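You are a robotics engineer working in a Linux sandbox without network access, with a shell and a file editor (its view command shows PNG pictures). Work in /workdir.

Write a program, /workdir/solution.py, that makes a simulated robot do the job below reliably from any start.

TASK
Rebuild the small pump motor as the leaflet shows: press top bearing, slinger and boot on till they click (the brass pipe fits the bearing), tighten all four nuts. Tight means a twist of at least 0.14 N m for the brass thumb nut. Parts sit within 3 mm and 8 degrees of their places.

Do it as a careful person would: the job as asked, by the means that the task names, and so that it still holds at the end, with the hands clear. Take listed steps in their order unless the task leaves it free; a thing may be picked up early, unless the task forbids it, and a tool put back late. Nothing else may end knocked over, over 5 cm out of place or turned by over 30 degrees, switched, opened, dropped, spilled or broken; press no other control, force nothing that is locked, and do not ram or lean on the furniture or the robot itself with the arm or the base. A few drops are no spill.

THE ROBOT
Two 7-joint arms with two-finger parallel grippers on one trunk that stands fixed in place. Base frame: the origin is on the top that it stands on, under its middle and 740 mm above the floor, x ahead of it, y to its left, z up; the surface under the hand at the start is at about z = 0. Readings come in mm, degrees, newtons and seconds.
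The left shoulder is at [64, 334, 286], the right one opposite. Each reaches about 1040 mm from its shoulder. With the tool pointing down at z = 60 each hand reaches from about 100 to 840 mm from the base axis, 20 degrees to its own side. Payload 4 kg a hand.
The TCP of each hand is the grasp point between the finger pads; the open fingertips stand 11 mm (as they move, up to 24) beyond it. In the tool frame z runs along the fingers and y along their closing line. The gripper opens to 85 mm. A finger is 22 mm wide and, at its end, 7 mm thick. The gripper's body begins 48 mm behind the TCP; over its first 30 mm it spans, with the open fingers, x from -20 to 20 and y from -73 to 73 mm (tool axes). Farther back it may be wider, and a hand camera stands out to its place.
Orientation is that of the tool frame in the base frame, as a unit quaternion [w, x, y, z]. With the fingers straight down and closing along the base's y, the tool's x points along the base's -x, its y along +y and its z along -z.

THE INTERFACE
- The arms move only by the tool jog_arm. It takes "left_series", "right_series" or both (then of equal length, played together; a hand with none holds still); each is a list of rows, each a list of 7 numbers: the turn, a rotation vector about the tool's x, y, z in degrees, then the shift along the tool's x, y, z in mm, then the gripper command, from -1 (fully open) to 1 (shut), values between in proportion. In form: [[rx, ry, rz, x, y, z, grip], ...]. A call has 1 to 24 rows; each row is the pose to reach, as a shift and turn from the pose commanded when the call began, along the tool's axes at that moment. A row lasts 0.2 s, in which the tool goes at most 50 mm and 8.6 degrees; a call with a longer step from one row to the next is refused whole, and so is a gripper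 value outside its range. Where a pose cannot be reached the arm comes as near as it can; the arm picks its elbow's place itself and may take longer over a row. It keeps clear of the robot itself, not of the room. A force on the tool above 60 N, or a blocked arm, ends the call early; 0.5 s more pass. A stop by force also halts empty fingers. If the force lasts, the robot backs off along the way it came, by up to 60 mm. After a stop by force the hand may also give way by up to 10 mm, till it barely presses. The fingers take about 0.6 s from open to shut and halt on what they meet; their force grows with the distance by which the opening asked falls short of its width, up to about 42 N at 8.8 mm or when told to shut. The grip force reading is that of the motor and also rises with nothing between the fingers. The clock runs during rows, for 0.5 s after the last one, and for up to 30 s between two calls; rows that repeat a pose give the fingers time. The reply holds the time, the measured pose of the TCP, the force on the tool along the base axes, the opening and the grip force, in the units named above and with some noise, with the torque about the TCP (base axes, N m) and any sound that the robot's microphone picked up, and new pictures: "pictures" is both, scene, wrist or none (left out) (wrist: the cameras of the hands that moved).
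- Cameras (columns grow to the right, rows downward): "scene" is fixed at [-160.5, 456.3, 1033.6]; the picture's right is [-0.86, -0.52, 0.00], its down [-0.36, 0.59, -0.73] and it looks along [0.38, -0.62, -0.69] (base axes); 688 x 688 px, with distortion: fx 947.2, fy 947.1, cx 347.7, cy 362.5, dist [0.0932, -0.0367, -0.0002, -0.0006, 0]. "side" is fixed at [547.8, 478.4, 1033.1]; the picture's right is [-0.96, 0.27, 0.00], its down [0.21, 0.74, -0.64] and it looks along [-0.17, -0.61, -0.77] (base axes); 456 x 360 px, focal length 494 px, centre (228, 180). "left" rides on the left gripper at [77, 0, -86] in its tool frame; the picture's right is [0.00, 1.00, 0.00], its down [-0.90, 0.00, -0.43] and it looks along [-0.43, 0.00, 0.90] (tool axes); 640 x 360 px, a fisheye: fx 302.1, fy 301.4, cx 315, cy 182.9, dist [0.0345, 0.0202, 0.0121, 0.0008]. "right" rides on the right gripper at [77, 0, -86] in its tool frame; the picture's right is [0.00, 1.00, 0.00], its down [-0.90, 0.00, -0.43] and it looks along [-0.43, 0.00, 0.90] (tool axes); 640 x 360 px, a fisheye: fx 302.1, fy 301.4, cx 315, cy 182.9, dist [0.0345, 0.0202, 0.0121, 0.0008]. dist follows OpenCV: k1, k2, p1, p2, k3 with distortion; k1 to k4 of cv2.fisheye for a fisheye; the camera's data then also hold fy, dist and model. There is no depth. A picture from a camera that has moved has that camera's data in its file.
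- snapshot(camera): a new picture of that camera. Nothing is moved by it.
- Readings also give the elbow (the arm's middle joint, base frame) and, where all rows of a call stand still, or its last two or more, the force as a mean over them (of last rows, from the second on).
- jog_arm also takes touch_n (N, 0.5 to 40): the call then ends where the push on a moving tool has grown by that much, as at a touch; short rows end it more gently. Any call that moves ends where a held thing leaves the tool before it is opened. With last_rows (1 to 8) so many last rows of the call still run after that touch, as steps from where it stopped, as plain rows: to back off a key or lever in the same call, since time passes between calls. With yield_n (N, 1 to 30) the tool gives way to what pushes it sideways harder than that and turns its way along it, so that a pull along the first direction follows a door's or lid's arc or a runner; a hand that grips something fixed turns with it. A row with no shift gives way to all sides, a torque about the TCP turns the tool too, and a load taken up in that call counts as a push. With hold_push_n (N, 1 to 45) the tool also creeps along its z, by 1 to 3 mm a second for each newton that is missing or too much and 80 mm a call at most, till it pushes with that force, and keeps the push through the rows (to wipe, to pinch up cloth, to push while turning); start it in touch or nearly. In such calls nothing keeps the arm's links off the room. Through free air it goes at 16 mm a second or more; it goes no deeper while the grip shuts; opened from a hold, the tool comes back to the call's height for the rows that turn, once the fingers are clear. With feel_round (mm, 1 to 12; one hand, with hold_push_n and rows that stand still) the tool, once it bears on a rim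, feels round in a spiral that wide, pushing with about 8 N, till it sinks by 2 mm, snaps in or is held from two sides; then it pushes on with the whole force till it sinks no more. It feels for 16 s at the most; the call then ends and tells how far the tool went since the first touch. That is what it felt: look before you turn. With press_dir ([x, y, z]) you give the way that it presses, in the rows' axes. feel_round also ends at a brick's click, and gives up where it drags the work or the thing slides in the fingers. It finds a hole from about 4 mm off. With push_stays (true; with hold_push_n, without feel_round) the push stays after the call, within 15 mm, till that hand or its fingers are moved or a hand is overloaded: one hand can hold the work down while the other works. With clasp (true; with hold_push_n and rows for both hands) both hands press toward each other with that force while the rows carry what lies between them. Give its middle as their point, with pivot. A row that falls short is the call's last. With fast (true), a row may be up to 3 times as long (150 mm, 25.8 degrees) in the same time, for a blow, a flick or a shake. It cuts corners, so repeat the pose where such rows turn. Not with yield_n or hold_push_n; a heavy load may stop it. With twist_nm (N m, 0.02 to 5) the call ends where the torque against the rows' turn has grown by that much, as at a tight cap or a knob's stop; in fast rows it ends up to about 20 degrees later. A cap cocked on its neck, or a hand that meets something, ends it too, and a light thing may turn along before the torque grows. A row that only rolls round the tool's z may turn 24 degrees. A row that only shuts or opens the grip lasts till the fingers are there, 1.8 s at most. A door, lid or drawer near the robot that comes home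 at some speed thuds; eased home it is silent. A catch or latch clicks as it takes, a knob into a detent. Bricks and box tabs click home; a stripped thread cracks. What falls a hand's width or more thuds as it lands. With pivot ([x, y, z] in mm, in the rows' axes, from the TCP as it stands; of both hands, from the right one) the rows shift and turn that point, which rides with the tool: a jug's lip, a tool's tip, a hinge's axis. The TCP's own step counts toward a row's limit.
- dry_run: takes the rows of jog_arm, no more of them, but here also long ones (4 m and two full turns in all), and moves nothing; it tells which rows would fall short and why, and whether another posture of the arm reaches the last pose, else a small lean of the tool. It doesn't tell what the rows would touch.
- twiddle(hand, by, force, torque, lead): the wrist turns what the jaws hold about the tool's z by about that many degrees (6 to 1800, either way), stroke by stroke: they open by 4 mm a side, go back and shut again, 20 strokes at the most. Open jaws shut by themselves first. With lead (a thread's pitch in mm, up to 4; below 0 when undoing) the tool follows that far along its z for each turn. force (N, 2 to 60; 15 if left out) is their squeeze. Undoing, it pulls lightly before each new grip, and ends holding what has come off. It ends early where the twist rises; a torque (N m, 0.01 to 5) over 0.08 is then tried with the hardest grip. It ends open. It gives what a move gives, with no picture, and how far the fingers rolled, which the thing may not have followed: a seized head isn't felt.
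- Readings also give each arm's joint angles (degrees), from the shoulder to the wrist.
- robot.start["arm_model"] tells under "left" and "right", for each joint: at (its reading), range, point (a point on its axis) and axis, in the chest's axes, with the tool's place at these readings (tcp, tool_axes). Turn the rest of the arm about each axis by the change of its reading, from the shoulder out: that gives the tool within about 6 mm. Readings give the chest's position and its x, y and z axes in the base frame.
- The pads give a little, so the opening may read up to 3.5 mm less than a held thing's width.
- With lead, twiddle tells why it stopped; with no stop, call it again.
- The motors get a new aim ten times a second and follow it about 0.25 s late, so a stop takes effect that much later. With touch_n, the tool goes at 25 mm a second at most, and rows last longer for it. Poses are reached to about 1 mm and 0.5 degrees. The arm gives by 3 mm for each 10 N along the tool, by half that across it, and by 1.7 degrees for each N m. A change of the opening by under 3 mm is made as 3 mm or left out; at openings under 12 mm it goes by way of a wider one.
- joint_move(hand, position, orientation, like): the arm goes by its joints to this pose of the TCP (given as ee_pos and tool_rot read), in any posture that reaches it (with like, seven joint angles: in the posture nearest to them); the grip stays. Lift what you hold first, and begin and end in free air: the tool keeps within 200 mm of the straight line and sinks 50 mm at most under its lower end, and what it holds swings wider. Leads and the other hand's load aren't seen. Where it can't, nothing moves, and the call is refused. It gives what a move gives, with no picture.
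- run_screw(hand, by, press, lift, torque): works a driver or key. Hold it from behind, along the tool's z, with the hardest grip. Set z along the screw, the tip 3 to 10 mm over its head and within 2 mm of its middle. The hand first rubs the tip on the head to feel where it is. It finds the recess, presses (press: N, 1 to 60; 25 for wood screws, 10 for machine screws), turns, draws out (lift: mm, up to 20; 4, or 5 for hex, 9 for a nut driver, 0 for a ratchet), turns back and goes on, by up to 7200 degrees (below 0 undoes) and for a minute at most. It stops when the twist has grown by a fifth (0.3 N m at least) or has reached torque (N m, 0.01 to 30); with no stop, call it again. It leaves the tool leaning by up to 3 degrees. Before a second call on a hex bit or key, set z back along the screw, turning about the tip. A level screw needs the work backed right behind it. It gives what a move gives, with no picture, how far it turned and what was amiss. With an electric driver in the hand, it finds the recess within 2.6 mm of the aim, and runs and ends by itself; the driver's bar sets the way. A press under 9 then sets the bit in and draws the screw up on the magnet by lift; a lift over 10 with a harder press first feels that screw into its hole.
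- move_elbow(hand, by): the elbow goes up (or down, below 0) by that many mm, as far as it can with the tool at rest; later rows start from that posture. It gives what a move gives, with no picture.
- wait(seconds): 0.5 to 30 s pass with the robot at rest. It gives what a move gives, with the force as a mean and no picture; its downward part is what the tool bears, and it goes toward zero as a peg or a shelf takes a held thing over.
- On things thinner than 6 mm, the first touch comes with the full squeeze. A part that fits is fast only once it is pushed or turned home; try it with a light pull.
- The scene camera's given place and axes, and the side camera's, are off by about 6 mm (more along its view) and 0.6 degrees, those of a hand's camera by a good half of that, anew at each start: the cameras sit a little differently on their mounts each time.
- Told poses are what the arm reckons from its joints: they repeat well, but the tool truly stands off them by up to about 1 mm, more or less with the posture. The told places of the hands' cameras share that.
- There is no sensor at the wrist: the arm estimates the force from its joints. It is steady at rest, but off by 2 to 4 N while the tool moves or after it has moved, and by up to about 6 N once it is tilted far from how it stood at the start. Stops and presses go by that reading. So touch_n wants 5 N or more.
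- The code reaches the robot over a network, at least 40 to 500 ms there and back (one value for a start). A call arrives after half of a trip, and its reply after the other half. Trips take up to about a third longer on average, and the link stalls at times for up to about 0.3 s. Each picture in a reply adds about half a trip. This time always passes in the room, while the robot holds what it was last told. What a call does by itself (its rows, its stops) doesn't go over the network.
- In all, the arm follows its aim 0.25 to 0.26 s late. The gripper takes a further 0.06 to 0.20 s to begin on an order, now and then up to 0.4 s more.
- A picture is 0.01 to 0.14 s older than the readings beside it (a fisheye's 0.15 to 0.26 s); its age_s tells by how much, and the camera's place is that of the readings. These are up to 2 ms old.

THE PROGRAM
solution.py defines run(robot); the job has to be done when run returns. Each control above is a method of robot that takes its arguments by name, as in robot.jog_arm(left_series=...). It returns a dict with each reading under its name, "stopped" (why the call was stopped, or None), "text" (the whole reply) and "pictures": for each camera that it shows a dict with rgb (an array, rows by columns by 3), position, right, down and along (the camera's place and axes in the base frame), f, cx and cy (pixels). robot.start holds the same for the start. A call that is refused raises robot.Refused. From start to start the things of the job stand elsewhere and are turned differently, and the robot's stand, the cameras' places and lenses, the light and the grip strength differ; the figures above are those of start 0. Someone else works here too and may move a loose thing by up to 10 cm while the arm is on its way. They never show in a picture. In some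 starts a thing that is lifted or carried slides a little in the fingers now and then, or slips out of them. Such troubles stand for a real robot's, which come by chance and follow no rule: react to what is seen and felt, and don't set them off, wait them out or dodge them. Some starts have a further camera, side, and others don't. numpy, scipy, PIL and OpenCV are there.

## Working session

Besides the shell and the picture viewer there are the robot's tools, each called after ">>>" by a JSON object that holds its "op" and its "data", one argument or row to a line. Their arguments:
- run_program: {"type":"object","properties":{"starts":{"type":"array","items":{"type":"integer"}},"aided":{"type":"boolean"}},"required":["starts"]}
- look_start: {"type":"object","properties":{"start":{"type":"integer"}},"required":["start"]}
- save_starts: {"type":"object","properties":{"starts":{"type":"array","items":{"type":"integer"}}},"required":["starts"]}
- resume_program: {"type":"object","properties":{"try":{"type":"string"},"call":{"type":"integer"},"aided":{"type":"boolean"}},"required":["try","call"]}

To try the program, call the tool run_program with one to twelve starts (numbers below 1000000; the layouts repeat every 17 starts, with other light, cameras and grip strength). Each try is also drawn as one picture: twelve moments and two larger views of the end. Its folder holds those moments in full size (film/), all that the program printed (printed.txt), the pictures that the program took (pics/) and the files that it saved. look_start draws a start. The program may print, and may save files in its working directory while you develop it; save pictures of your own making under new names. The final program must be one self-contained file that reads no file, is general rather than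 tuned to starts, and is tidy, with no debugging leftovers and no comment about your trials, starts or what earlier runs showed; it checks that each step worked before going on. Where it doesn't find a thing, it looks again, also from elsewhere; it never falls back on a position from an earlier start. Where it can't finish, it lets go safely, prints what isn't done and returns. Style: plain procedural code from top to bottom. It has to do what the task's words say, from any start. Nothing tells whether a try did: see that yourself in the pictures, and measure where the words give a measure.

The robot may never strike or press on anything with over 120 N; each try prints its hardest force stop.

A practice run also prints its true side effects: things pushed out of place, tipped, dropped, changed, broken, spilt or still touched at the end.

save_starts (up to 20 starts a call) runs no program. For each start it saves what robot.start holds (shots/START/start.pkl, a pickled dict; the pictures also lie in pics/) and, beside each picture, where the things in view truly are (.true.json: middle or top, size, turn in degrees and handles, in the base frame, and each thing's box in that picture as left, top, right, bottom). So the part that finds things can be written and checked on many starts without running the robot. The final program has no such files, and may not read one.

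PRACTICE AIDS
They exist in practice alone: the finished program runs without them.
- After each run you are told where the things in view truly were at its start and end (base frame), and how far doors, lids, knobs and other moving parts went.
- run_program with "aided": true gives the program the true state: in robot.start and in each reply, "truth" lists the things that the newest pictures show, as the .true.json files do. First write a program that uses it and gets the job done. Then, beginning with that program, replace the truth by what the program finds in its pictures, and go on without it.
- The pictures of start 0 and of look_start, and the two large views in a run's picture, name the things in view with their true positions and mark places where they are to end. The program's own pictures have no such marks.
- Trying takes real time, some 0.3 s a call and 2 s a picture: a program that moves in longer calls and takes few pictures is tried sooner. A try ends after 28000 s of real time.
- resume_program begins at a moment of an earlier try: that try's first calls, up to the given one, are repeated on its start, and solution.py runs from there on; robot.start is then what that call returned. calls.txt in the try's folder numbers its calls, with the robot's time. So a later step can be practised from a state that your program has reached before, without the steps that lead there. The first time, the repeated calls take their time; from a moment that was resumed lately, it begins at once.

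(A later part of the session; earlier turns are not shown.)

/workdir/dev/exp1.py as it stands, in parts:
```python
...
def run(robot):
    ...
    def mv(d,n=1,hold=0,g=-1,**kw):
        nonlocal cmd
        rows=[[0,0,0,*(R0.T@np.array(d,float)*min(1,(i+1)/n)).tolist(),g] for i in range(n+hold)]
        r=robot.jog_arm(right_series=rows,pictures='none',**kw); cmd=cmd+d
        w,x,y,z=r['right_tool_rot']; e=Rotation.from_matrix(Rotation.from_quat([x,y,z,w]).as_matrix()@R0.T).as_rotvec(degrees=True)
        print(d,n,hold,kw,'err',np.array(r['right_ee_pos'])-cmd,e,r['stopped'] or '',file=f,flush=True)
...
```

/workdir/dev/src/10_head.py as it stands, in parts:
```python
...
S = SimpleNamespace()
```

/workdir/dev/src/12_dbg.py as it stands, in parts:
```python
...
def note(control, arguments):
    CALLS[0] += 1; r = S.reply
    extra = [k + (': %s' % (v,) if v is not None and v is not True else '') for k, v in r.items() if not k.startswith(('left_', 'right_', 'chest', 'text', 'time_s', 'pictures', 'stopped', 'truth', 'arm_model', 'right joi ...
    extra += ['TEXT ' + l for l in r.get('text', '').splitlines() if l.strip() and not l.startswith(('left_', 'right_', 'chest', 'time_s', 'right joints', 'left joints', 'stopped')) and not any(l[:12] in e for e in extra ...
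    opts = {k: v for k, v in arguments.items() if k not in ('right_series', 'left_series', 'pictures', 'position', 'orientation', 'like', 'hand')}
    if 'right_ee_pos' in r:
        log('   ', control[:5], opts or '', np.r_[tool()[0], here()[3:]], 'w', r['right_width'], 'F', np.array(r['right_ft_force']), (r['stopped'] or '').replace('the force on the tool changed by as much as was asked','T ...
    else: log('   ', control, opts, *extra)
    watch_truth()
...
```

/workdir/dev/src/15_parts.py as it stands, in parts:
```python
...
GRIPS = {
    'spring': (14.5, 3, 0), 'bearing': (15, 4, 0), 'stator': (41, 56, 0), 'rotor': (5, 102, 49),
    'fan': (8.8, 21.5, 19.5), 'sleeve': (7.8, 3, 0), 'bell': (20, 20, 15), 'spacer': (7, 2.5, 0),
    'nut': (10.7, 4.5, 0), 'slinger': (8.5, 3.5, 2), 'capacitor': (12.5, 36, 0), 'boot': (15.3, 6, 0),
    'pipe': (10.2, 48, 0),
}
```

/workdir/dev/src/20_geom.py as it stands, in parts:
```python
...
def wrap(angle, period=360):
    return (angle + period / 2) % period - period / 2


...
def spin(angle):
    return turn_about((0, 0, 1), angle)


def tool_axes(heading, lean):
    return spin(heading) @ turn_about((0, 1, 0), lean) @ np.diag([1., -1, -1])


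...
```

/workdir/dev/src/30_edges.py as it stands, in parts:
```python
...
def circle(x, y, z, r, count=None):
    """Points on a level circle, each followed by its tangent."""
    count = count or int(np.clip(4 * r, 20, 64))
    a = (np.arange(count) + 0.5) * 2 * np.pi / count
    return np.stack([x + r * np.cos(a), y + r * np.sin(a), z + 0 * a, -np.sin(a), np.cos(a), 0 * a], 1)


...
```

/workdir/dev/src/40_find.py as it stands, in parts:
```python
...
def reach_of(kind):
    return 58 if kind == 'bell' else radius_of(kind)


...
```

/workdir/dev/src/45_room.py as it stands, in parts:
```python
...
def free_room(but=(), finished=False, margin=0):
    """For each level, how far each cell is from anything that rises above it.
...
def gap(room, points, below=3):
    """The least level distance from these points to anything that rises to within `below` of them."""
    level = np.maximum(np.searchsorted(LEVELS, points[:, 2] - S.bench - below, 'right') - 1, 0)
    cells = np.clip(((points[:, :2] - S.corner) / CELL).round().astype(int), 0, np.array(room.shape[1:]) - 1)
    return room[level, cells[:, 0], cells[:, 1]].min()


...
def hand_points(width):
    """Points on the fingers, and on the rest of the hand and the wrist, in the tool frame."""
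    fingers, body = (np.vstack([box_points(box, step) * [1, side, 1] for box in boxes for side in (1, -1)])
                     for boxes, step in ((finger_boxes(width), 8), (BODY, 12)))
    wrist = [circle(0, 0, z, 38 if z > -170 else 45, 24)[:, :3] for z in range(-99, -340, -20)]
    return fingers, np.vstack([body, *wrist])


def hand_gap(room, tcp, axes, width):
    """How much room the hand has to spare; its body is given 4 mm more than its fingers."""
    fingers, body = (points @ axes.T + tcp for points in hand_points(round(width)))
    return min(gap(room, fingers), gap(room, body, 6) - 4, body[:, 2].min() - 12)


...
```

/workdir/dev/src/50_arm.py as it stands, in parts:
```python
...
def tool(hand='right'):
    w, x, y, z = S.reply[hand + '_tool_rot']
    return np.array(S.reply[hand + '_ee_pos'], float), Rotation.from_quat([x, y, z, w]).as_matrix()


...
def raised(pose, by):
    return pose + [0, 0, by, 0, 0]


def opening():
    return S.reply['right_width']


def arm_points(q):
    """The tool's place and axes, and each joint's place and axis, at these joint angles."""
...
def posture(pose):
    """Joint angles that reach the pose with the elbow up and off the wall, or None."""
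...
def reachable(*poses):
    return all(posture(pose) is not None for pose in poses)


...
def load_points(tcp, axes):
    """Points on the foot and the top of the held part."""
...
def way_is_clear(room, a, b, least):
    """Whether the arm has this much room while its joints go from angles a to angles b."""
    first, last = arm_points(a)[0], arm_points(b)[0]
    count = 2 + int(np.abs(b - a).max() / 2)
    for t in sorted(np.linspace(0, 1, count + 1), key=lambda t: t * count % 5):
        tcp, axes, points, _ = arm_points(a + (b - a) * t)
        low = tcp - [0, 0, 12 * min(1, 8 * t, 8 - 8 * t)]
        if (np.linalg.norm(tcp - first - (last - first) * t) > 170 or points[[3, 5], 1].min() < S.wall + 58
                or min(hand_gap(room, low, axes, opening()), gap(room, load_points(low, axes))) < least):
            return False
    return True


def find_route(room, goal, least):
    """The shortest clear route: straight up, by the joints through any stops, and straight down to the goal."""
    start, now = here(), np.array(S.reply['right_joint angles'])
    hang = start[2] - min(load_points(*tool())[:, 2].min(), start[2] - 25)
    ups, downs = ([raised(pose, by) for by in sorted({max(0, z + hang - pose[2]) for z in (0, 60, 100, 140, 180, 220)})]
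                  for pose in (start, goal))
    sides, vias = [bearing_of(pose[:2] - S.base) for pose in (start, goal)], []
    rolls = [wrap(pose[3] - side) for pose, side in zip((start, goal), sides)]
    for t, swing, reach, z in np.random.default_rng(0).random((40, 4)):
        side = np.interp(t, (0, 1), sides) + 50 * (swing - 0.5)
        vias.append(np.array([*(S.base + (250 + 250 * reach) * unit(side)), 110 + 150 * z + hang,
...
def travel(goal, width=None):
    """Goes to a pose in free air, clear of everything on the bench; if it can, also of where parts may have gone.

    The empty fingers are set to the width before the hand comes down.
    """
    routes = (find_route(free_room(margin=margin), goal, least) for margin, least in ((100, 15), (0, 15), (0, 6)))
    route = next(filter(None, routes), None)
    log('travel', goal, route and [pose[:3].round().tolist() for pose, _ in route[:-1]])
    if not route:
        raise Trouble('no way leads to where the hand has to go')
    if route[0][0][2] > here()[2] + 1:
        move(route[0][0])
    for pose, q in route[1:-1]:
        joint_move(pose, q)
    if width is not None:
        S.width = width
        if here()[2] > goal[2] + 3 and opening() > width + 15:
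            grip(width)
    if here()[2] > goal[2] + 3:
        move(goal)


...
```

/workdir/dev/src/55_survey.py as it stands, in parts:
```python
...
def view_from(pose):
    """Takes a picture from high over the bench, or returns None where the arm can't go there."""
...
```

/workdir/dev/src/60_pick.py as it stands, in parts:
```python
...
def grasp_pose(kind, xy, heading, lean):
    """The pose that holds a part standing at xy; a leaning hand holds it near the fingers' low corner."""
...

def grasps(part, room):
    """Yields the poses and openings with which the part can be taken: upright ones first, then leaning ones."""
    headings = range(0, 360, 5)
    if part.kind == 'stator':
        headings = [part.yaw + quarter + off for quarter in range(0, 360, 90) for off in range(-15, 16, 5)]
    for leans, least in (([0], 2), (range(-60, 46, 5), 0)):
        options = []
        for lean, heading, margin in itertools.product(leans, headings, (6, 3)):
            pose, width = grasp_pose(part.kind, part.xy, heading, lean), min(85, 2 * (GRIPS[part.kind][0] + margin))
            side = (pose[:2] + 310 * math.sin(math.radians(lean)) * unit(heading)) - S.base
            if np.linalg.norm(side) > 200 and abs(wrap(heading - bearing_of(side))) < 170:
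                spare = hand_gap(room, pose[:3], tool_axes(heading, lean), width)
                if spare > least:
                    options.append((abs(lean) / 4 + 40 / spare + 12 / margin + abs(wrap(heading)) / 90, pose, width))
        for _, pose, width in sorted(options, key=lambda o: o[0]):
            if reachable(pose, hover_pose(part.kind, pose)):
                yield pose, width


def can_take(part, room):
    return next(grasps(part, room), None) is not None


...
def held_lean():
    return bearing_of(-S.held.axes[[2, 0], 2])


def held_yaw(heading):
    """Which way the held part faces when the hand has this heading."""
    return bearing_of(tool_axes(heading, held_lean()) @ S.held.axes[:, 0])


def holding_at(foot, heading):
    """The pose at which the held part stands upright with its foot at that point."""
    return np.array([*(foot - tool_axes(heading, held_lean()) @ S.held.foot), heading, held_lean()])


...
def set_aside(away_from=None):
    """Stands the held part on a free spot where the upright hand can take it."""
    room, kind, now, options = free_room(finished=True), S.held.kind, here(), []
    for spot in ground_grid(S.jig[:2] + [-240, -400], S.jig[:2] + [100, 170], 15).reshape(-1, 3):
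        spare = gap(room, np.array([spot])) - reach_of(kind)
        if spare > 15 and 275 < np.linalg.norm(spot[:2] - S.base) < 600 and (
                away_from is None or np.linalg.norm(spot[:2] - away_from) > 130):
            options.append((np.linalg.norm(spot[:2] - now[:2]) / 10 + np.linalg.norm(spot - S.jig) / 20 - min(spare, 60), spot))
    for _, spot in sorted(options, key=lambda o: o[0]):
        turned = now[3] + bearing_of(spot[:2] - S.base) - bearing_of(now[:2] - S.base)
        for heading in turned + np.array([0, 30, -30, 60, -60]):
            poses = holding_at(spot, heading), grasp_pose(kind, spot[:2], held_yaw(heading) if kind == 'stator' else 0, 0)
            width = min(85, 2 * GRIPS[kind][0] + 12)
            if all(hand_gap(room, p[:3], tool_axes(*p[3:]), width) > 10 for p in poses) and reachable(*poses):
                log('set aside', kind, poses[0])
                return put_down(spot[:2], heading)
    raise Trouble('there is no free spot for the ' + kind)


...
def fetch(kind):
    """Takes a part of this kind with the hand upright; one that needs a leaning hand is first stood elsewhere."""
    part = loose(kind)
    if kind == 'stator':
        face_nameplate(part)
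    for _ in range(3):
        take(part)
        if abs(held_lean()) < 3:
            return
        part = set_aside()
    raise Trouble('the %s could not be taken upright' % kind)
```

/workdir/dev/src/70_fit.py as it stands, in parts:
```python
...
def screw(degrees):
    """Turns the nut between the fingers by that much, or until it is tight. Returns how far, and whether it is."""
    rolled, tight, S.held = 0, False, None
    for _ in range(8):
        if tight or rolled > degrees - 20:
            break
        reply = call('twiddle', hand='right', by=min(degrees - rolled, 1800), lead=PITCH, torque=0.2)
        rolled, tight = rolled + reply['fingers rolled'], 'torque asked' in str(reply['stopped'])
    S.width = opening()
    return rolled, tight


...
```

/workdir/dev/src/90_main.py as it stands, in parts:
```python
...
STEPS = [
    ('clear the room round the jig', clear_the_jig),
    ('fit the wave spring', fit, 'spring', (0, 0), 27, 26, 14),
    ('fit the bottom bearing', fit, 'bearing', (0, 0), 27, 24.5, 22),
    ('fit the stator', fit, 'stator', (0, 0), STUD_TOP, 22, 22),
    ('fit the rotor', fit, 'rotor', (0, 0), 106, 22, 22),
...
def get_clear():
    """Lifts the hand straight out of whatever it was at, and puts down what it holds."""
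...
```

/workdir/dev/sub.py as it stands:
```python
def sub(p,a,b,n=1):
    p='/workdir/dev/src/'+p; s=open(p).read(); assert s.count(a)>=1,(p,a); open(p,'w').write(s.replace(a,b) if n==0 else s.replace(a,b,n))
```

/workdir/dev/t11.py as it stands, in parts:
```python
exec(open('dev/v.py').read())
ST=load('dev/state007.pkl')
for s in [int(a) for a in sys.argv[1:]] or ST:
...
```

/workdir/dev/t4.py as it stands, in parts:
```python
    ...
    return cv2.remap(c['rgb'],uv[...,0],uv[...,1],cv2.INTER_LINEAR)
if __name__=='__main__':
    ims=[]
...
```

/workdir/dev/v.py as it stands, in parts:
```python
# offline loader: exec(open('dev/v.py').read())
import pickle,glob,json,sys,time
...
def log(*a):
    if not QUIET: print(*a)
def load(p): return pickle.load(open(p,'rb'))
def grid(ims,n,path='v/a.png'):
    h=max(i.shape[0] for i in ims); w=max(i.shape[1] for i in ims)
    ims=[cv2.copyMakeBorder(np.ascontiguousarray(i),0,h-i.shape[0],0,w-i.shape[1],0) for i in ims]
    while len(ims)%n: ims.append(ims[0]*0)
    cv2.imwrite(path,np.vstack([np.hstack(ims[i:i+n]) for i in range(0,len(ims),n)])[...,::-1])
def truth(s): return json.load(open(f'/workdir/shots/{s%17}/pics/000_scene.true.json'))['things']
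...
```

```bash
cd /workdir; cat > dev/fake.py <<'E'
# offline logic test: python3 dev/fake.py [layouts]
exec(open('dev/v.py').read())
import copy,os
QUIET=not os.environ.get('V')
def states():
    out={}
    for d in sorted(glob.glob('runs/02[23]_start*')):
        out[int(d.split('start')[1])%17]=load(d+'/state_0.pkl')
    ref=out[0]
    for s,o in load('dev/state007.pkl').items():
        if s not in out:
            n=copy.deepcopy(ref); n.update({k:o[k] for k in ('heights','wall','jig','jig_yaw','bench','loose','corner')})
            for p in n['loose']: p.tight=False; p.yaw=0.
            for p in n['loose']:
                if p.kind=='stator': p.yaw=[t['yaw'] for t in truth(s) if 'stator' in t['name']][0]+180
            out[s]=n
    return dict(sorted(out.items()))
class Fake:
    class Refused(Exception): pass
    def __init__(s,q):
        s.q=q; s.p,s.R=arm_points(q)[:2]; s.w=85; s.t=0; s.n=0; s.pics=0; s.jm=0; s.short=[]
    def reply(s,**k):
        s.n+=1; x,y,z,w=Rotation.from_matrix(s.R).as_quat()
        return {'right_ee_pos':s.p.tolist(),'right_tool_rot':[w,x,y,z],'right_width':s.w,'right_ft_force':[0,0,0],'right_joint angles':s.q.tolist(),'stopped':None,'pictures':{'right':None},'time_s':s.t,**k}
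    def track(s):
        for i in range(40):
            tcp,axes,points,joints=arm_points(s.q)
            e=np.r_[(s.p-tcp)/300,Rotation.from_matrix(s.R@axes.T).as_rotvec()]
            if abs(e).max()<1e-3: break
            J=np.vstack([np.cross(joints,tcp-points).T/300,joints.T]); st=J.T@np.linalg.solve(J@J.T+1e-4*np.eye(6),e)
            s.q=np.clip(s.q+np.degrees(st)*min(1,.2/abs(st).max()),*S.arm.range.T)
        else: s.short.append((STEP[0],s.p.round().tolist()))
        if arm_points(s.q)[2][[3,5],1].min()<S.wall+50: s.short.append(('wall',STEP[0]))
    def jog_arm(s,right_series,pictures,**k):
        assert 1<=len(right_series)<=24
        rows=np.array(right_series); d=np.diff(np.vstack([np.zeros(7),rows]),axis=0)
        assert np.linalg.norm(d[:,3:6],axis=1).max()<=50 and np.linalg.norm(d[:,:3],axis=1).max()<=8.6
        r=rows[-1]; s.p=s.p+s.R@r[3:6]; s.R=s.R@Rotation.from_rotvec(r[:3],degrees=True).as_matrix(); s.track()
        w=(1-r[6])*42.5
        s.w=w if w>0 else (2*GRIPS[KIND[0]][0] if KIND[0] else 0)
        s.t+=0.2*len(rows)+1; s.pics+=pictures!='none'
        return s.reply(heard='snap')
    def joint_move(s,hand,position,orientation,like):
        s.t+=abs(np.array(like)-s.q).max()/20+1; s.jm+=1
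        s.q=np.array(like); s.p=np.array(position); w,x,y,z=orientation; s.R=Rotation.from_quat([x,y,z,w]).as_matrix(); return s.reply()
    def twiddle(s,hand,by,lead,torque):
        turn=-100 if s.q[6]>0 else 100
        s.R=s.R@spin(turn); s.track(); s.w=33
        if by<1700: return s.reply(**{'fingers rolled':min(by,850)})
        s.tw=getattr(s,'tw',0)+1
        return s.reply(**{'fingers rolled':500 if s.tw<5 else 3,'stopped':'the torque asked for'})
KIND=[None]; STEP=[0]; EV=[]
def note(*a): pass
def keep(*a): pass
def versus_truth(): pass
def hand_view(picture,tcp,axes,width): return SimpleNamespace(tcp=tcp,tool=axes,eye=tcp+axes@[77,0,-86])
def pinpoint(cam,part): return True
def gauge(cam,slide): pass
def blank_out(*a): pass
def examine(cams,kind,xy): return xy,1
def nameplate(cams,xy): return [p.yaw for p in S.loose if p.kind=='stator'][0],0,0
def in_view(cam,e): return e
def edge_score(*a): return np.array([1.])
def find_tip(cam): pass
def map_bench(cams): pass
def find_parts(*a): return S.loose
_close=close_on
def close_on(kind): KIND[0]=kind; return _close(kind)
_press=press_top
def press_top(*a):
    KIND[0]=None
    global jog
    j=jog
    def jj(pose,**k): return j(raised(pose,6) if k.get('touch_n')==5 else pose,**k)
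    jog=jj
    try: return _press(*a)
    finally: jog=j
_tight=is_tight
def is_tight(r): _tight(r); return TIGHT
_aside=set_aside
def set_aside(**k): EV.append('%s:%s(%d)'%(STEP[0],S.held.kind,held_lean())); return _aside(**k)
_route=find_route
ROUTES=[]
def find_route(room,goal,least):
    r=_route(room,goal,least); ROUTES.append(0 if r is None else len(r)); return r
if __name__=='__main__':
  for s,st in states().items():
    if sys.argv[1:] and str(s) not in sys.argv[1:]: continue
    vars(S).clear(); vars(S).update(copy.deepcopy(st)); TIGHT=s%2; EV.clear(); ROUTES.clear()
    pose=np.array([*(S.jig[:2]+[-130,30]),300,0,0]); S.robot=F=Fake(posture(pose)); S.reply=F.reply(); S.aim,S.aim_axes=tool(); t0=time.time(); ok='OK'
    for i,step in enumerate(STEPS):
        STEP[0]=i; log('===',step[0])
        try: step[1](*step[2:])
        except Trouble as e: ok='FAIL %s: %s'%(step[0],e); break
    else:
        get_clear(); view_from([*(S.jig[:2] + [0, -60]), 300, 0, 0])
    print(s,ok,'t %.0f calls %d jm %d pics %d cpu %.0f'%(F.t,F.n,F.jm,F.pics,time.time()-t0),'noroute',ROUTES.count(0),'via',sum(r>3 for r in ROUTES),' '.join(EV),F.short[:3],flush=True)
E
(python3 dev/fake.py 0 1 2 3 4 5 6 7 8 > /tmp/f1 2>&1 &  python3 dev/fake.py 9 10 11 12 13 14 15 16 > /tmp/f2 2>&1; wait); cat /tmp/f1 /tmp/f2
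```

```text
0 FAIL fit the top bearing: no way leads to where the hand has to go t 305 calls 148 jm 19 pics 34 cpu 10 noroute 3 via 0 3:stator(14) 6:sleeve(25) 7:bearing(29) []
1 FAIL fit the stator: no way leads to where the hand has to go t 196 calls 101 jm 14 pics 21 cpu 16 noroute 3 via 1 1:spring(5) 2:bearing(0) 3:stator(14) []
2 FAIL fit the stator: no way leads to where the hand has to go t 154 calls 82 jm 11 pics 18 cpu 10 noroute 3 via 0 2:bearing(14) 3:stator(25) []
3 FAIL fit the end bell: no way leads to where the hand has to go t 402 calls 209 jm 26 pics 44 cpu 12 noroute 3 via 0 2:bearing(0) 2:bearing(20) 3:stator(20) []
4 FAIL fit the fan: no way leads to where the hand has to go t 227 calls 112 jm 15 pics 26 cpu 9 noroute 3 via 0 2:rotor(5) 2:bearing(29) 5:fan(29) []
5 FAIL clear the room round the jig: the hand has no room to take the spacer t 0 calls 1 jm 0 pics 0 cpu 4 noroute 0 via 0  []
6 OK t 1208 calls 611 jm 74 pics 124 cpu 30 noroute 0 via 0 1:spring(20) 2:bearing(-10) 5:fan(10) 7:bearing(20) 13:spacer(20) 15:spacer(35) 16:nut(-35) 18:nut(25) 19:nut(20) 21:slinger(20) 23:capacitor(-35) [(16, [415.0, -197.0, 151.0]), (16, [415.0, -197.0, 195.0]), (16, [415.0, -197.0, 195.0])]
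7 OK t 1147 calls 576 jm 70 pics 118 cpu 32 noroute 4 via 0 1:spring(5) 2:bearing(0) 3:stator(-5) 12:spacer(-55) 15:spacer(29) 16:nut(10) 17:nut(29) 23:capacitor(14) 24:boot(5) [(16, [414.0, -198.0, 151.0]), (16, [414.0, -198.0, 195.0]), (16, [414.0, -198.0, 195.0])]
8 FAIL run on nut 1: no way leads to where the hand has to go t 700 calls 342 jm 42 pics 73 cpu 23 noroute 5 via 0 1:spring(-29) 2:bearing(-35) 3:stator(40) 5:fan(14) 15:spacer(14) 16:nut(35) [('wall', 16)]
9 OK t 1065 calls 578 jm 70 pics 118 cpu 27 noroute 0 via 0 2:rotor(5) 2:bearing(5) 2:bearing(0) 2:bearing(25) 11:bell(20) 12:spacer(10) 13:spacer(5) 23:capacitor(-10) 24:boot(20) [('wall', 2), (16, [416.0, 102.0, 152.0]), (16, [416.0, 102.0, 152.0])]
10 FAIL fit the fan: no way leads to where the hand has to go t 185 calls 92 jm 12 pics 21 cpu 11 noroute 3 via 0 3:stator(10) []
11 FAIL fit the fan: no way leads to where the hand has to go t 271 calls 130 jm 17 pics 29 cpu 15 noroute 3 via 0 2:bearing(10) 2:bearing(0) 2:bearing(20) 5:fan(25) []
12 OK t 1117 calls 561 jm 68 pics 115 cpu 31 noroute 4 via 0 1:spring(14) 2:rotor(10) 6:sleeve(10) 7:bearing(5) 12:spacer(5) 13:spacer(29) 14:spacer(20) 21:slinger(35) [(16, [415.0, -196.0, 152.0]), (16, [415.0, -196.0, 195.0]), (16, [415.0, -196.0, 195.0])]
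13 OK t 1065 calls 554 jm 68 pics 115 cpu 24 noroute 2 via 0 2:bearing(0) 3:stator(29) 5:fan(10) 6:sleeve(10) 11:bell(5) 13:spacer(10) 15:spacer(10) 21:slinger(20) [(16, [365.0, 104.0, 151.0]), (16, [365.0, 104.0, 151.0]), (16, [365.0, 104.0, 195.0])]
14 OK t 1261 calls 620 jm 78 pics 127 cpu 40 noroute 8 via 2 2:rotor(14) 2:bearing(-10) 6:sleeve(20) 7:bearing(20) 12:spacer(14) 16:nut(14) 17:nut(10) 18:nut(29) 19:nut(35) 21:slinger(14) 23:capacitor(29) 24:boot(-40) [(16, [365.0, -247.0, 151.0]), (17, [365.0, -247.0, 245.0]), (17, [364.0, -318.0, 151.0])]
15 OK t 1210 calls 601 jm 74 pics 124 cpu 30 noroute 0 via 0 1:spring(20) 2:bearing(-45) 2:bearing(0) 2:bearing(-29) 3:stator(10) 6:sleeve(-14) 15:spacer(20) 16:nut(14) 21:slinger(29) 23:capacitor(10) 24:boot(10) [(16, [365.0, -247.0, 152.0]), (17, [365.0, -247.0, 245.0]), (17, [365.0, -317.0, 152.0])]
16 OK t 1129 calls 558 jm 68 pics 115 cpu 32 noroute 4 via 0 2:rotor(20) 3:stator(-5) 6:sleeve(10) 13:spacer(10) 14:spacer(40) 15:spacer(5) 17:nut(20) 23:capacitor(20) [(16, [415.0, -197.0, 152.0]), (16, [415.0, -197.0, 195.0]), (16, [415.0, -197.0, 195.0])]
```

```bash
cd /workdir; python3 - <<'E'
p='dev/fake.py'; s=open(p).read()
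s=s.replace("s.R=s.R@spin(turn); s.track(); s.w=33","s.R=s.R@spin(-turn); s.q[6]+=turn; s.track(); s.w=33")
open(p,'w').write(s)
E
for s in 0 1 2 3 4 8 10; do echo "-- $s"; V=1 python3 dev/fake.py $s | tail -5 | head -4| cut -c1-200; done
```

```text
-- 0
take bearing [ 255.52 -694.66   28.22   90.     30.  ] 42
travel [ 255.52 -676.16   60.26   90.     30.  ] [[382.0, -231.0, 205.0], [256.0, -676.0, 125.0]]
set aside bearing [ 263.71 -625.73   28.22   65.64   30.  ]
travel [ 263.71 -625.73   58.22   65.64   30.  ] None
-- 1
travel [170.16 -78.36  98.49  76.14  15.  ] [[153.0, -478.0, 168.0], [170.0, -78.0, 168.0]]
take stator [170.29 -77.84  67.92 -13.86   0.  ] 85
travel [170.29 -77.84 158.92 -13.86   0.  ] [[176.0, -55.0, 153.0], [170.0, -78.0, 159.0]]
travel [ 380.29 -232.84  216.72 -164.98   -0.  ] None
-- 2
travel [455.15 -78.49  99.46  59.14  25.  ] [[122.0, -441.0, 249.0], [455.0, -78.0, 209.0]]
take stator [455.47 -77.95  67.93  -5.86   0.  ] 85
travel [455.47 -77.95 158.93  -5.86   0.  ] [[475.0, -45.0, 149.0], [455.0, -78.0, 159.0]]
travel [ 380.47 -232.95  216.73 -164.57   -0.  ] None
-- 3
travel [ 395.5  -148.72  102.23  275.      0.  ] [[380.0, 69.0, 292.0], [395.0, -149.0, 102.0]]
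=== fit the end bell
take bell [ 384.7  -355.42   42.52   90.      0.  ] 52
travel [ 384.7  -355.42  121.52   90.      0.  ] None
-- 4
take fan [ 268.52 -692.75   47.57   90.     30.  ] 29.6
travel [ 268.52 -656.    111.22   90.     30.  ] [[381.0, -232.0, 220.0], [269.0, -656.0, 111.0]]
set aside fan [ 233.39 -611.67   47.57   60.87   30.  ]
travel [ 233.39 -611.67   77.57   60.87   30.  ] None
-- 8
set aside nut [ 252.69 -537.75   29.34 -111.76   35.  ]
travel [ 252.69 -537.75   59.34 -111.76   35.  ] [[143.0, -387.0, 59.0], [253.0, -538.0, 59.0]]
take nut [ 255.18 -531.52   28.69   15.      0.  ] 33.4
travel [ 255.18 -531.52   69.19   15.      0.  ] None
-- 10
inspect rotor 1.0 1.0 -8
=== fit the fan
take fan [ 147.88 -654.74   45.86   50.      0.  ] 29.6
travel [ 147.88 -654.74  119.36   50.      0.  ] None
```

```bash
cd /workdir; python3 - <<'E'
exec(open('/workdir/dev/sub.py').read())
sub('50_arm.py','''    first, last = arm_points(a)[0], arm_points(b)[0]
''','''    (first, _, joints, _), last = arm_points(a), arm_points(b)[0]
    wall = min(S.wall + 58, joints[[3, 5], 1].min() - 3)
''')
sub('50_arm.py',"points[[3, 5], 1].min() < S.wall + 58","points[[3, 5], 1].min() < wall")
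sub('50_arm.py',"((100, 15), (0, 15), (0, 6))","((100, 15), (0, 15), (0, 6), (0, 0.5))")
E
cat > dev/t15.py <<'E'
__name__='x'
exec(open('dev/fake.py').read())
vars(S).update(states()[1])
for h in range(-180,180,15):
    for z in (216,90):
        q=posture(np.array([380,-232,z,h,0.]))
        print(h,z,q if q is None else q.round(),end=' ')
    print()
print(S.arm.range)
E
python3 dev/t15.py
```

```text
-180 216 [ 17.  10.  -0. 114.   0.  56. 163.] -180 90 [ 17.  24.  -0. 125.   0.  31. 163.] 
-165 216 None -165 90 [ 12.  25.  -7. 125.   6.  31. 172.] 
-150 216 [  17.   10.   -0.  114.    0.   56. -167.] -150 90 [  17.   24.   -0.  125.    0.   31. -167.] 
-135 216 [  17.   10.   -0.  114.    0.   56. -152.] -135 90 [  17.   24.   -0.  125.    0.   31. -152.] 
-120 216 [  17.   10.   -0.  114.    0.   56. -137.] -120 90 [  17.   24.   -0.  125.    0.   31. -137.] 
-105 216 [  17.   10.   -0.  114.    0.   56. -122.] -105 90 [  17.   24.   -0.  125.    0.   31. -122.] 
-90 216 [  17.   10.   -0.  114.    0.   56. -107.] -90 90 [  17.   24.   -0.  125.    0.   31. -107.] 
-75 216 [ 17.  10.  -0. 114.   0.  56. -92.] -75 90 [ 17.  24.  -0. 125.   0.  31. -92.] 
-60 216 [ 17.  10.  -0. 114.   0.  56. -77.] -60 90 [ 17.  24.  -0. 125.   0.  31. -77.] 
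-45 216 [ 17.  10.  -0. 114.   0.  56. -62.] -45 90 [ 17.  24.  -0. 125.   0.  31. -62.] 
-30 216 [ 17.  10.  -0. 114.   0.  56. -47.] -30 90 [ 17.  24.  -0. 125.   0.  31. -47.] 
-15 216 [ 17.  10.  -0. 114.   0.  56. -32.] -15 90 [ 17.  24.  -0. 125.   0.  31. -32.] 
0 216 [ 17.  10.  -0. 114.   0.  56. -17.] 0 90 [ 17.  24.  -0. 125.   0.  31. -17.] 
15 216 [ 17.  10.  -0. 114.   0.  56.  -2.] 15 90 [ 17.  24.  -0. 125.   0.  31.  -2.] 
30 216 [ 17.  10.  -0. 114.   0.  56.  13.] 30 90 [ 17.  24.  -0. 125.   0.  31.  13.] 
45 216 [ 17.  10.  -0. 114.   0.  56.  28.] 45 90 [ 17.  24.  -0. 125.   0.  31.  28.] 
60 216 [ 17.  10.  -0. 114.   0.  56.  43.] 60 90 [ 17.  24.  -0. 125.   0.  31.  43.] 
75 216 [ 17.  10.  -0. 114.   0.  56.  58.] 75 90 [ 17.  24.  -0. 125.   0.  31.  58.] 
90 216 [ 17.  10.  -0. 114.   0.  56.  73.] 90 90 [ 17.  24.  -0. 125.   0.  31.  73.] 
105 216 [ 17.  10.  -0. 114.   0.  56.  88.] 105 90 [ 17.  24.  -0. 125.   0.  31.  88.] 
120 216 [ 17.  10.  -0. 114.   0.  56. 103.] 120 90 [ 17.  24.  -0. 125.   0.  31. 103.] 
135 216 [ 17.  10.  -0. 114.   0.  56. 118.] 135 90 [ 17.  24.  -0. 125.   0.  31. 118.] 
150 216 [ 17.  10.  -0. 114.   0.  56. 133.] 150 90 [ 17.  24.  -0. 125.   0.  31. 133.] 
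165 216 [ 17.  10.  -0. 114.   0.  56. 148.] 165 90 [ 17.  24.  -0. 125.   0.  31. 148.] 
[[-175.  175.]
 [-126.  126.]
 [-175.  175.]
 [   2.  145.]
 [-175.  175.]
 [-117.  117.]
 [-175.  175.]]
```

```bash
cd /workdir; grep -n "0.5))" dev/src/50_arm.py; python3 - <<'E'
exec(open('/workdir/dev/sub.py').read())
sub('60_pick.py','''    headings = range(0, 360, 5)
    if part.kind == 'stator':
        headings = [part.yaw + quarter + off for quarter in range(0, 360, 90) for off in range(-15, 16, 5)]
    for leans, least in (([0], 2), (range(-60, 46, 5), 0)):
''','''    around = [part.yaw + turn for turn in range(0, 360, 5)]
    fitting = [heading for heading in around if suits_jig(part.kind, part.yaw - heading)]
    for leans, headings, least in (([0], fitting, 2), (range(-60, 46, 5), around, 0)):
''')
sub('60_pick.py','''def grasps(part, room):''','''def suits_jig(kind, yaw):
    """Whether a part with this yaw in the hand can be fitted: on the stator the fingers must pass between the studs."""
    return kind != 'stator' or abs(wrap(yaw, 90)) < 17 and abs(wrap(yaw)) > 45


def grasps(part, room):''')
sub('60_pick.py',"        if abs(held_lean()) < 3:\n","        if abs(held_lean()) < 3 and suits_jig(kind, held_yaw(0)):\n")
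sub('60_pick.py','''            poses = holding_at(spot, heading), grasp_pose(kind, spot[:2], held_yaw(heading) if kind == 'stator' else 0, 0)
''','''            again = wrap(held_yaw(heading) + 90, 180) if kind == 'stator' else 0
            poses = holding_at(spot, heading), grasp_pose(kind, spot[:2], again, 0)
''')
E
(timeout 550 python3 dev/fake.py 0 1 2 3 4 5 6 7 8 > /tmp/f1 2>&1 &  timeout 550 python3 dev/fake.py 9 10 11 12 13 14 15 16 > /tmp/f2 2>&1; wait); cat /tmp/f1 /tmp/f2
```

```text
186:    routes = (find_route(free_room(margin=margin), goal, least) for margin, least in ((100, 15), (0, 15), (0, 6), (0, 0.5)))
0 OK t 1053 calls 552 jm 68 pics 115 cpu 25 noroute 3 via 0 3:stator(10) 6:sleeve(25) 7:bearing(29) 12:capacitor(0) 12:spacer(-45) 13:spacer(5) 21:slinger(20) 24:boot(20) []
1 OK t 1155 calls 607 jm 75 pics 124 cpu 38 noroute 3 via 1 1:spring(5) 2:bearing(0) 3:stator(14) 6:sleeve(14) 11:bell(14) 12:spacer(20) 13:spacer(-40) 15:spacer(-5) 18:nut(25) 23:capacitor(5) 24:boot(10) []
2 OK t 1057 calls 565 jm 70 pics 118 cpu 31 noroute 0 via 0 2:bearing(14) 3:stator(25) 5:fan(5) 7:bearing(29) 13:spacer(10) 14:spacer(14) 16:nut(14) 21:slinger(20) 24:boot(5) []
3 OK t 1003 calls 512 jm 62 pics 106 cpu 22 noroute 6 via 0 2:bearing(0) 2:bearing(20) 3:stator(20) 19:nut(-10) 24:boot(20) []
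4 FAIL fit the fan: no way leads to where the hand has to go t 228 calls 112 jm 15 pics 26 cpu 9 noroute 4 via 0 2:rotor(5) 2:bearing(29) 5:fan(29) []
5 FAIL clear the room round the jig: the hand has no room to take the spacer t 0 calls 1 jm 0 pics 0 cpu 4 noroute 0 via 0  []
6 OK t 1159 calls 610 jm 74 pics 124 cpu 30 noroute 0 via 0 1:spring(20) 2:bearing(-10) 5:fan(10) 7:bearing(20) 13:spacer(20) 15:spacer(35) 16:nut(-35) 18:nut(25) 19:nut(20) 21:slinger(20) 23:capacitor(-35) []
7 OK t 1095 calls 575 jm 70 pics 118 cpu 33 noroute 4 via 0 1:spring(5) 2:bearing(0) 3:stator(-5) 12:spacer(-55) 15:spacer(29) 16:nut(10) 17:nut(29) 23:capacitor(14) 24:boot(5) []
8 FAIL fit the stator: there is no free spot for the stator t 179 calls 86 jm 11 pics 18 cpu 8 noroute 0 via 0 1:spring(-29) 2:bearing(-35) 3:stator(35) []
9 OK t 1053 calls 575 jm 70 pics 118 cpu 24 noroute 0 via 0 2:rotor(5) 2:bearing(5) 2:bearing(0) 2:bearing(25) 11:bell(20) 12:spacer(10) 13:spacer(5) 23:capacitor(-10) 24:boot(20) [('wall', 2)]
10 OK t 1050 calls 561 jm 68 pics 115 cpu 35 noroute 12 via 0 3:stator(10) 6:sleeve(29) 15:spacer(35) 16:nut(-40) 17:nut(5) 18:nut(-29) 21:slinger(20) 23:capacitor(25) []
11 FAIL fit the fan: no way leads to where the hand has to go t 271 calls 130 jm 17 pics 29 cpu 15 noroute 4 via 0 2:bearing(10) 2:bearing(0) 2:bearing(20) 5:fan(25) []
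12 OK t 1062 calls 563 jm 68 pics 115 cpu 30 noroute 4 via 0 1:spring(14) 2:rotor(10) 6:sleeve(10) 7:bearing(5) 12:spacer(5) 13:spacer(29) 14:spacer(20) 21:slinger(35) []
13 OK t 1056 calls 552 jm 68 pics 115 cpu 25 noroute 2 via 0 2:bearing(0) 3:stator(25) 5:fan(10) 6:sleeve(10) 11:bell(5) 13:spacer(10) 15:spacer(10) 21:slinger(20) []
14 OK t 1200 calls 618 jm 78 pics 127 cpu 39 noroute 8 via 2 2:rotor(14) 2:bearing(-10) 6:sleeve(20) 7:bearing(20) 12:spacer(14) 16:nut(14) 17:nut(10) 18:nut(29) 19:nut(35) 21:slinger(14) 23:capacitor(29) 24:boot(-40) []
15 OK t 1153 calls 601 jm 74 pics 124 cpu 30 noroute 0 via 0 1:spring(20) 2:bearing(-45) 2:bearing(0) 2:bearing(-29) 3:stator(10) 6:sleeve(-14) 15:spacer(20) 16:nut(14) 21:slinger(29) 23:capacitor(10) 24:boot(10) []
16 OK t 1054 calls 555 jm 68 pics 115 cpu 31 noroute 4 via 0 2:rotor(20) 3:stator(-5) 6:sleeve(10) 13:spacer(10) 14:spacer(40) 15:spacer(5) 17:nut(20) 23:capacitor(20) []
```

```bash
cd /workdir; python3 - <<'E'
exec(open('/workdir/dev/sub.py').read())
sub('50_arm.py','''    """Whether the arm has this much room while its joints go from angles a to angles b."""
''','''    """Whether the arm has this much room while its joints go from angles a to b; a tight way may be tighter at its ends."""
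''')
sub('50_arm.py','''        if (np.linalg.norm(tcp - first - (last - first) * t) > 170 or points[[3, 5], 1].min() < wall
                or min(hand_gap(room, low, axes, opening()), gap(room, load_points(low, axes))) < least):
''','''        need = least if least > 6 else min(least, np.linalg.norm(tcp - [first, last], axis=1).min() / 4 - 1.5)
        if (np.linalg.norm(tcp - first - (last - first) * t) > 170 or points[[3, 5], 1].min() < wall
                or min(hand_gap(room, low, axes, opening()), gap(room, load_points(low, axes))) < need):
''')
sub('50_arm.py',"(0, 0.5))","(0, 2))")
E
cat > dev/t16.py <<'E'
__name__='x'
exec(open('dev/fake.py').read())
ims=[]
for s in map(int,sys.argv[1:]):
    vars(S).update(states()[s])
    im=cv2.applyColorMap(np.uint8(np.clip(S.heights*2,0,255)),cv2.COLORMAP_JET)[...,::-1].copy()
    im=np.ascontiguousarray(cv2.resize(im,None,fx=1.5,fy=1.5,interpolation=0)[::-1,::-1]); H,W=im.shape[:2]
    px=lambda xy:(int(W-(xy[1]-S.corner[1])*.75),int(H-(xy[0]-S.corner[0])*.75))
    for p in S.loose:
        cv2.circle(im,px(p.xy),int(reach_of(p.kind)*.75),(255,255,255)); cv2.putText(im,p.kind[:4],px(p.xy),0,.4,(255,255,0))
    ims.append(im); print(s,S.wall,S.jig)
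grid(ims,2)
E
python3 dev/t16.py 5 8
```

```text
5 -721.1942202289683 [ 378.95 -231.19    0.04]
8 -771.522845882001 [ 330.18 -281.52   -0.  ]
```

View /workdir/v/a.png

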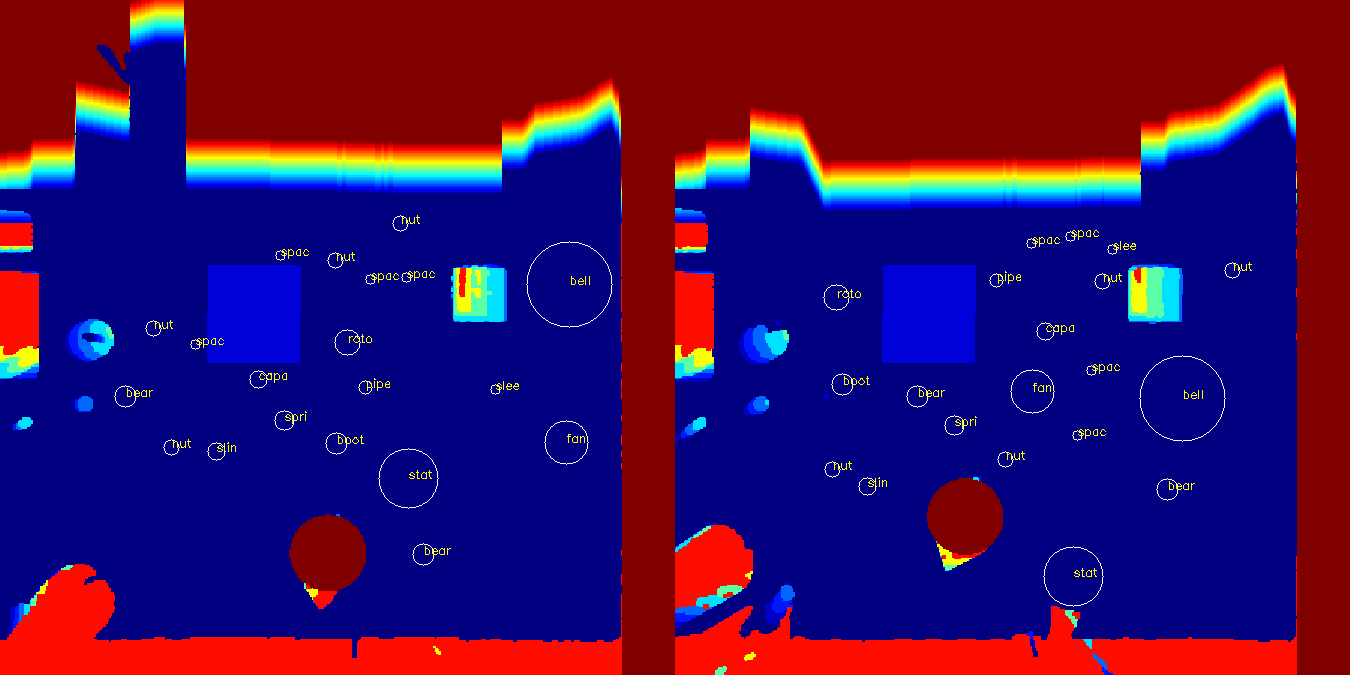

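```bash
cd /workdir; cat > dev/t17.py <<'E'
__name__='x'
exec(open('dev/fake.py').read())
vars(S).update(states()[5])
for p in S.loose:
    if p.kind=='spacer' and np.linalg.norm(p.xy-S.jig[:2])<120:
        for room in (free_room([p]),free_room(S.loose)):
            res=[]
            for lean in range(-60,46,5):
                for h in range(0,360,5):
                    pose=grasp_pose('spacer',p.xy,h,lean)
                    R=tool_axes(h,lean); f,b=(x@R.T+pose[:3] for x in hand_points(20))
                    res.append((hand_gap(room,pose[:3],R,20),lean,h,gap(room,f),gap(room,b,6),b[:,2].min()))
            res.sort(reverse=True)
            print(p.xy-S.jig[:2],can_take(p,room))
            for r in res[:6]: print('  ',np.array(r),reachable(grasp_pose('spacer',p.xy,r[2],r[1])))
E
python3 dev/t17.py
```

```text
[-39.4  78.7] True
   [  1.   -50.   290.     1.     6.19  33.94] True
   [ -0.61 -50.   295.     1.     3.39  33.94] True
   [ -1.    45.   150.    -1.    11.79  13.86] True
   [ -1.    45.   145.    -1.    17.    13.86] True
   [ -1.    45.   140.    -1.    11.39  13.86] True
   [ -1.    45.   135.    -1.     7.39  13.86] True
[-39.4  78.7] True
   [  1.   -50.   290.     1.     6.19  33.94] True
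   [ -0.61 -50.   295.     1.     3.39  33.94] True
   [ -1.    45.   220.    -1.     3.39  13.86] False
   [ -1.    45.   205.    -1.     3.    13.86] False
   [ -1.    45.   200.    -1.    12.18  13.86] False
   [ -1.    45.   195.    -1.    20.97  13.86] False
[ 78.7 -34. ] False
   [ -1.    45.   290.    -1.    11.39  13.86] True
   [ -1.    45.   285.    -1.    15.79  13.86] True
   [ -1.    45.   280.    -1.    16.18  13.86] True
   [ -1.    45.   275.    -1.    16.19  13.86] True
   [ -1.    45.   270.    -1.    14.59  13.86] True
   [ -1.    45.   265.    -1.     9.    13.86] True
[ 78.7 -34. ] False
   [ -1.    45.   290.    -1.    11.39  13.86] True
   [ -1.    45.   285.    -1.    23.39  13.86] True
   [ -1.    45.   280.    -1.    29.    13.86] True
   [ -1.    45.   275.    -1.    29.    13.86] True
   [ -1.    45.   270.    -1.    25.    13.86] True
   [ -1.    45.   265.    -1.    21.79  13.86] True
```

```bash
cd /workdir; ls; ls dev dev/src; wc -l dev/src/*.py; cat dev/build.py; cat dev/lg.sh
```

```text
dev
pics
runs
shots
solution.py
start0
v
dev:
base.py
build.py
cal007.pkl
e1.py
e2.py
e3.py
e4.py
e5.py
e6.py
exp1.py
fake.py
fit0.py
fit1.py
kin.py
lg.sh
m0.py
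old_main.py
src
state007.pkl
sub.py
t1.py
t10.py
t11.py
t12.py
t13.py
t14.py
t15.py
t16.py
t17.py
t2.py
t3.py
t4.py
t5.py
t6.py
t7.py
t7b.py
t8.py
t9.py
u.py
v.py

dev/src:
10_head.py
12_dbg.py
15_parts.py
20_geom.py
25_hand.py
30_edges.py
35_jig.py
40_find.py
45_room.py
50_arm.py
55_survey.py
60_pick.py
70_fit.py
90_main.py
   19 dev/src/10_head.py
   43 dev/src/12_dbg.py
   49 dev/src/15_parts.py
   94 dev/src/20_geom.py
   36 dev/src/25_hand.py
  116 dev/src/30_edges.py
   70 dev/src/35_jig.py
  161 dev/src/40_find.py
   81 dev/src/45_room.py
  211 dev/src/50_arm.py
   77 dev/src/55_survey.py
  234 dev/src/60_pick.py
  154 dev/src/70_fit.py
  180 dev/src/90_main.py
 1525 total
#!/usr/bin/env python3
# build.py [final] | [resume RUNFOLDER STEP]
import sys,glob,re,base64,zlib,ast
final='final' in sys.argv
src=''.join(open(f).read() for f in sorted(glob.glob('/workdir/dev/src/*.py')) if not(final and 'dbg' in f))
if final:
    src=''.join(l for l in src.splitlines(True) if not l.rstrip().endswith('#DBG') and not l.strip().startswith('log('))
else:
    state='None'
    if 'resume' in sys.argv:
        d,step=sys.argv[2:4]
        state=repr(base64.b64encode(zlib.compress(open(f'{d}/state_{step}.pkl','rb').read())).decode())
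        n=re.findall(r'=== step %s after call (\d+)'%step,open(d+'/log.txt').read())[-1]
        print('resume',d,'call',n); src+=f'\nFIRST={step!r}\nCALLS[0]={n}\n'
    last=[a[5:] for a in sys.argv if a.startswith('last=')]
    src+=f'\nSTATE={state}\nLAST={last[0] if last else 99}\n'
if not final: src+='''
_run = run
def run(robot):
    try: _run(robot)
    except Done: pass
'''
if final: src=src.replace('\n         survey(find_jig())','\n        survey(find_jig())')
ast.parse(src); open('/workdir/solution.py','w').write(src); print(len(src.splitlines()),'lines')
#!/bin/bash
# lg.sh RUN [from-step] : short log, only contact calls
f=$(ls -d /workdir/runs/$1*|head -1)/log.txt
sed -n "/=== step ${2:-}/,\$p" $f | grep -v -E "picture|travel \[|joint  \[|jog_a  \[[^A-Z]*F \[[^]]*\] *$|   fit " | sed -E 's/^\[([0-9]+) [0-9/]+\] +/\1 /; s/ +/ /g' | cut -c1-220
```

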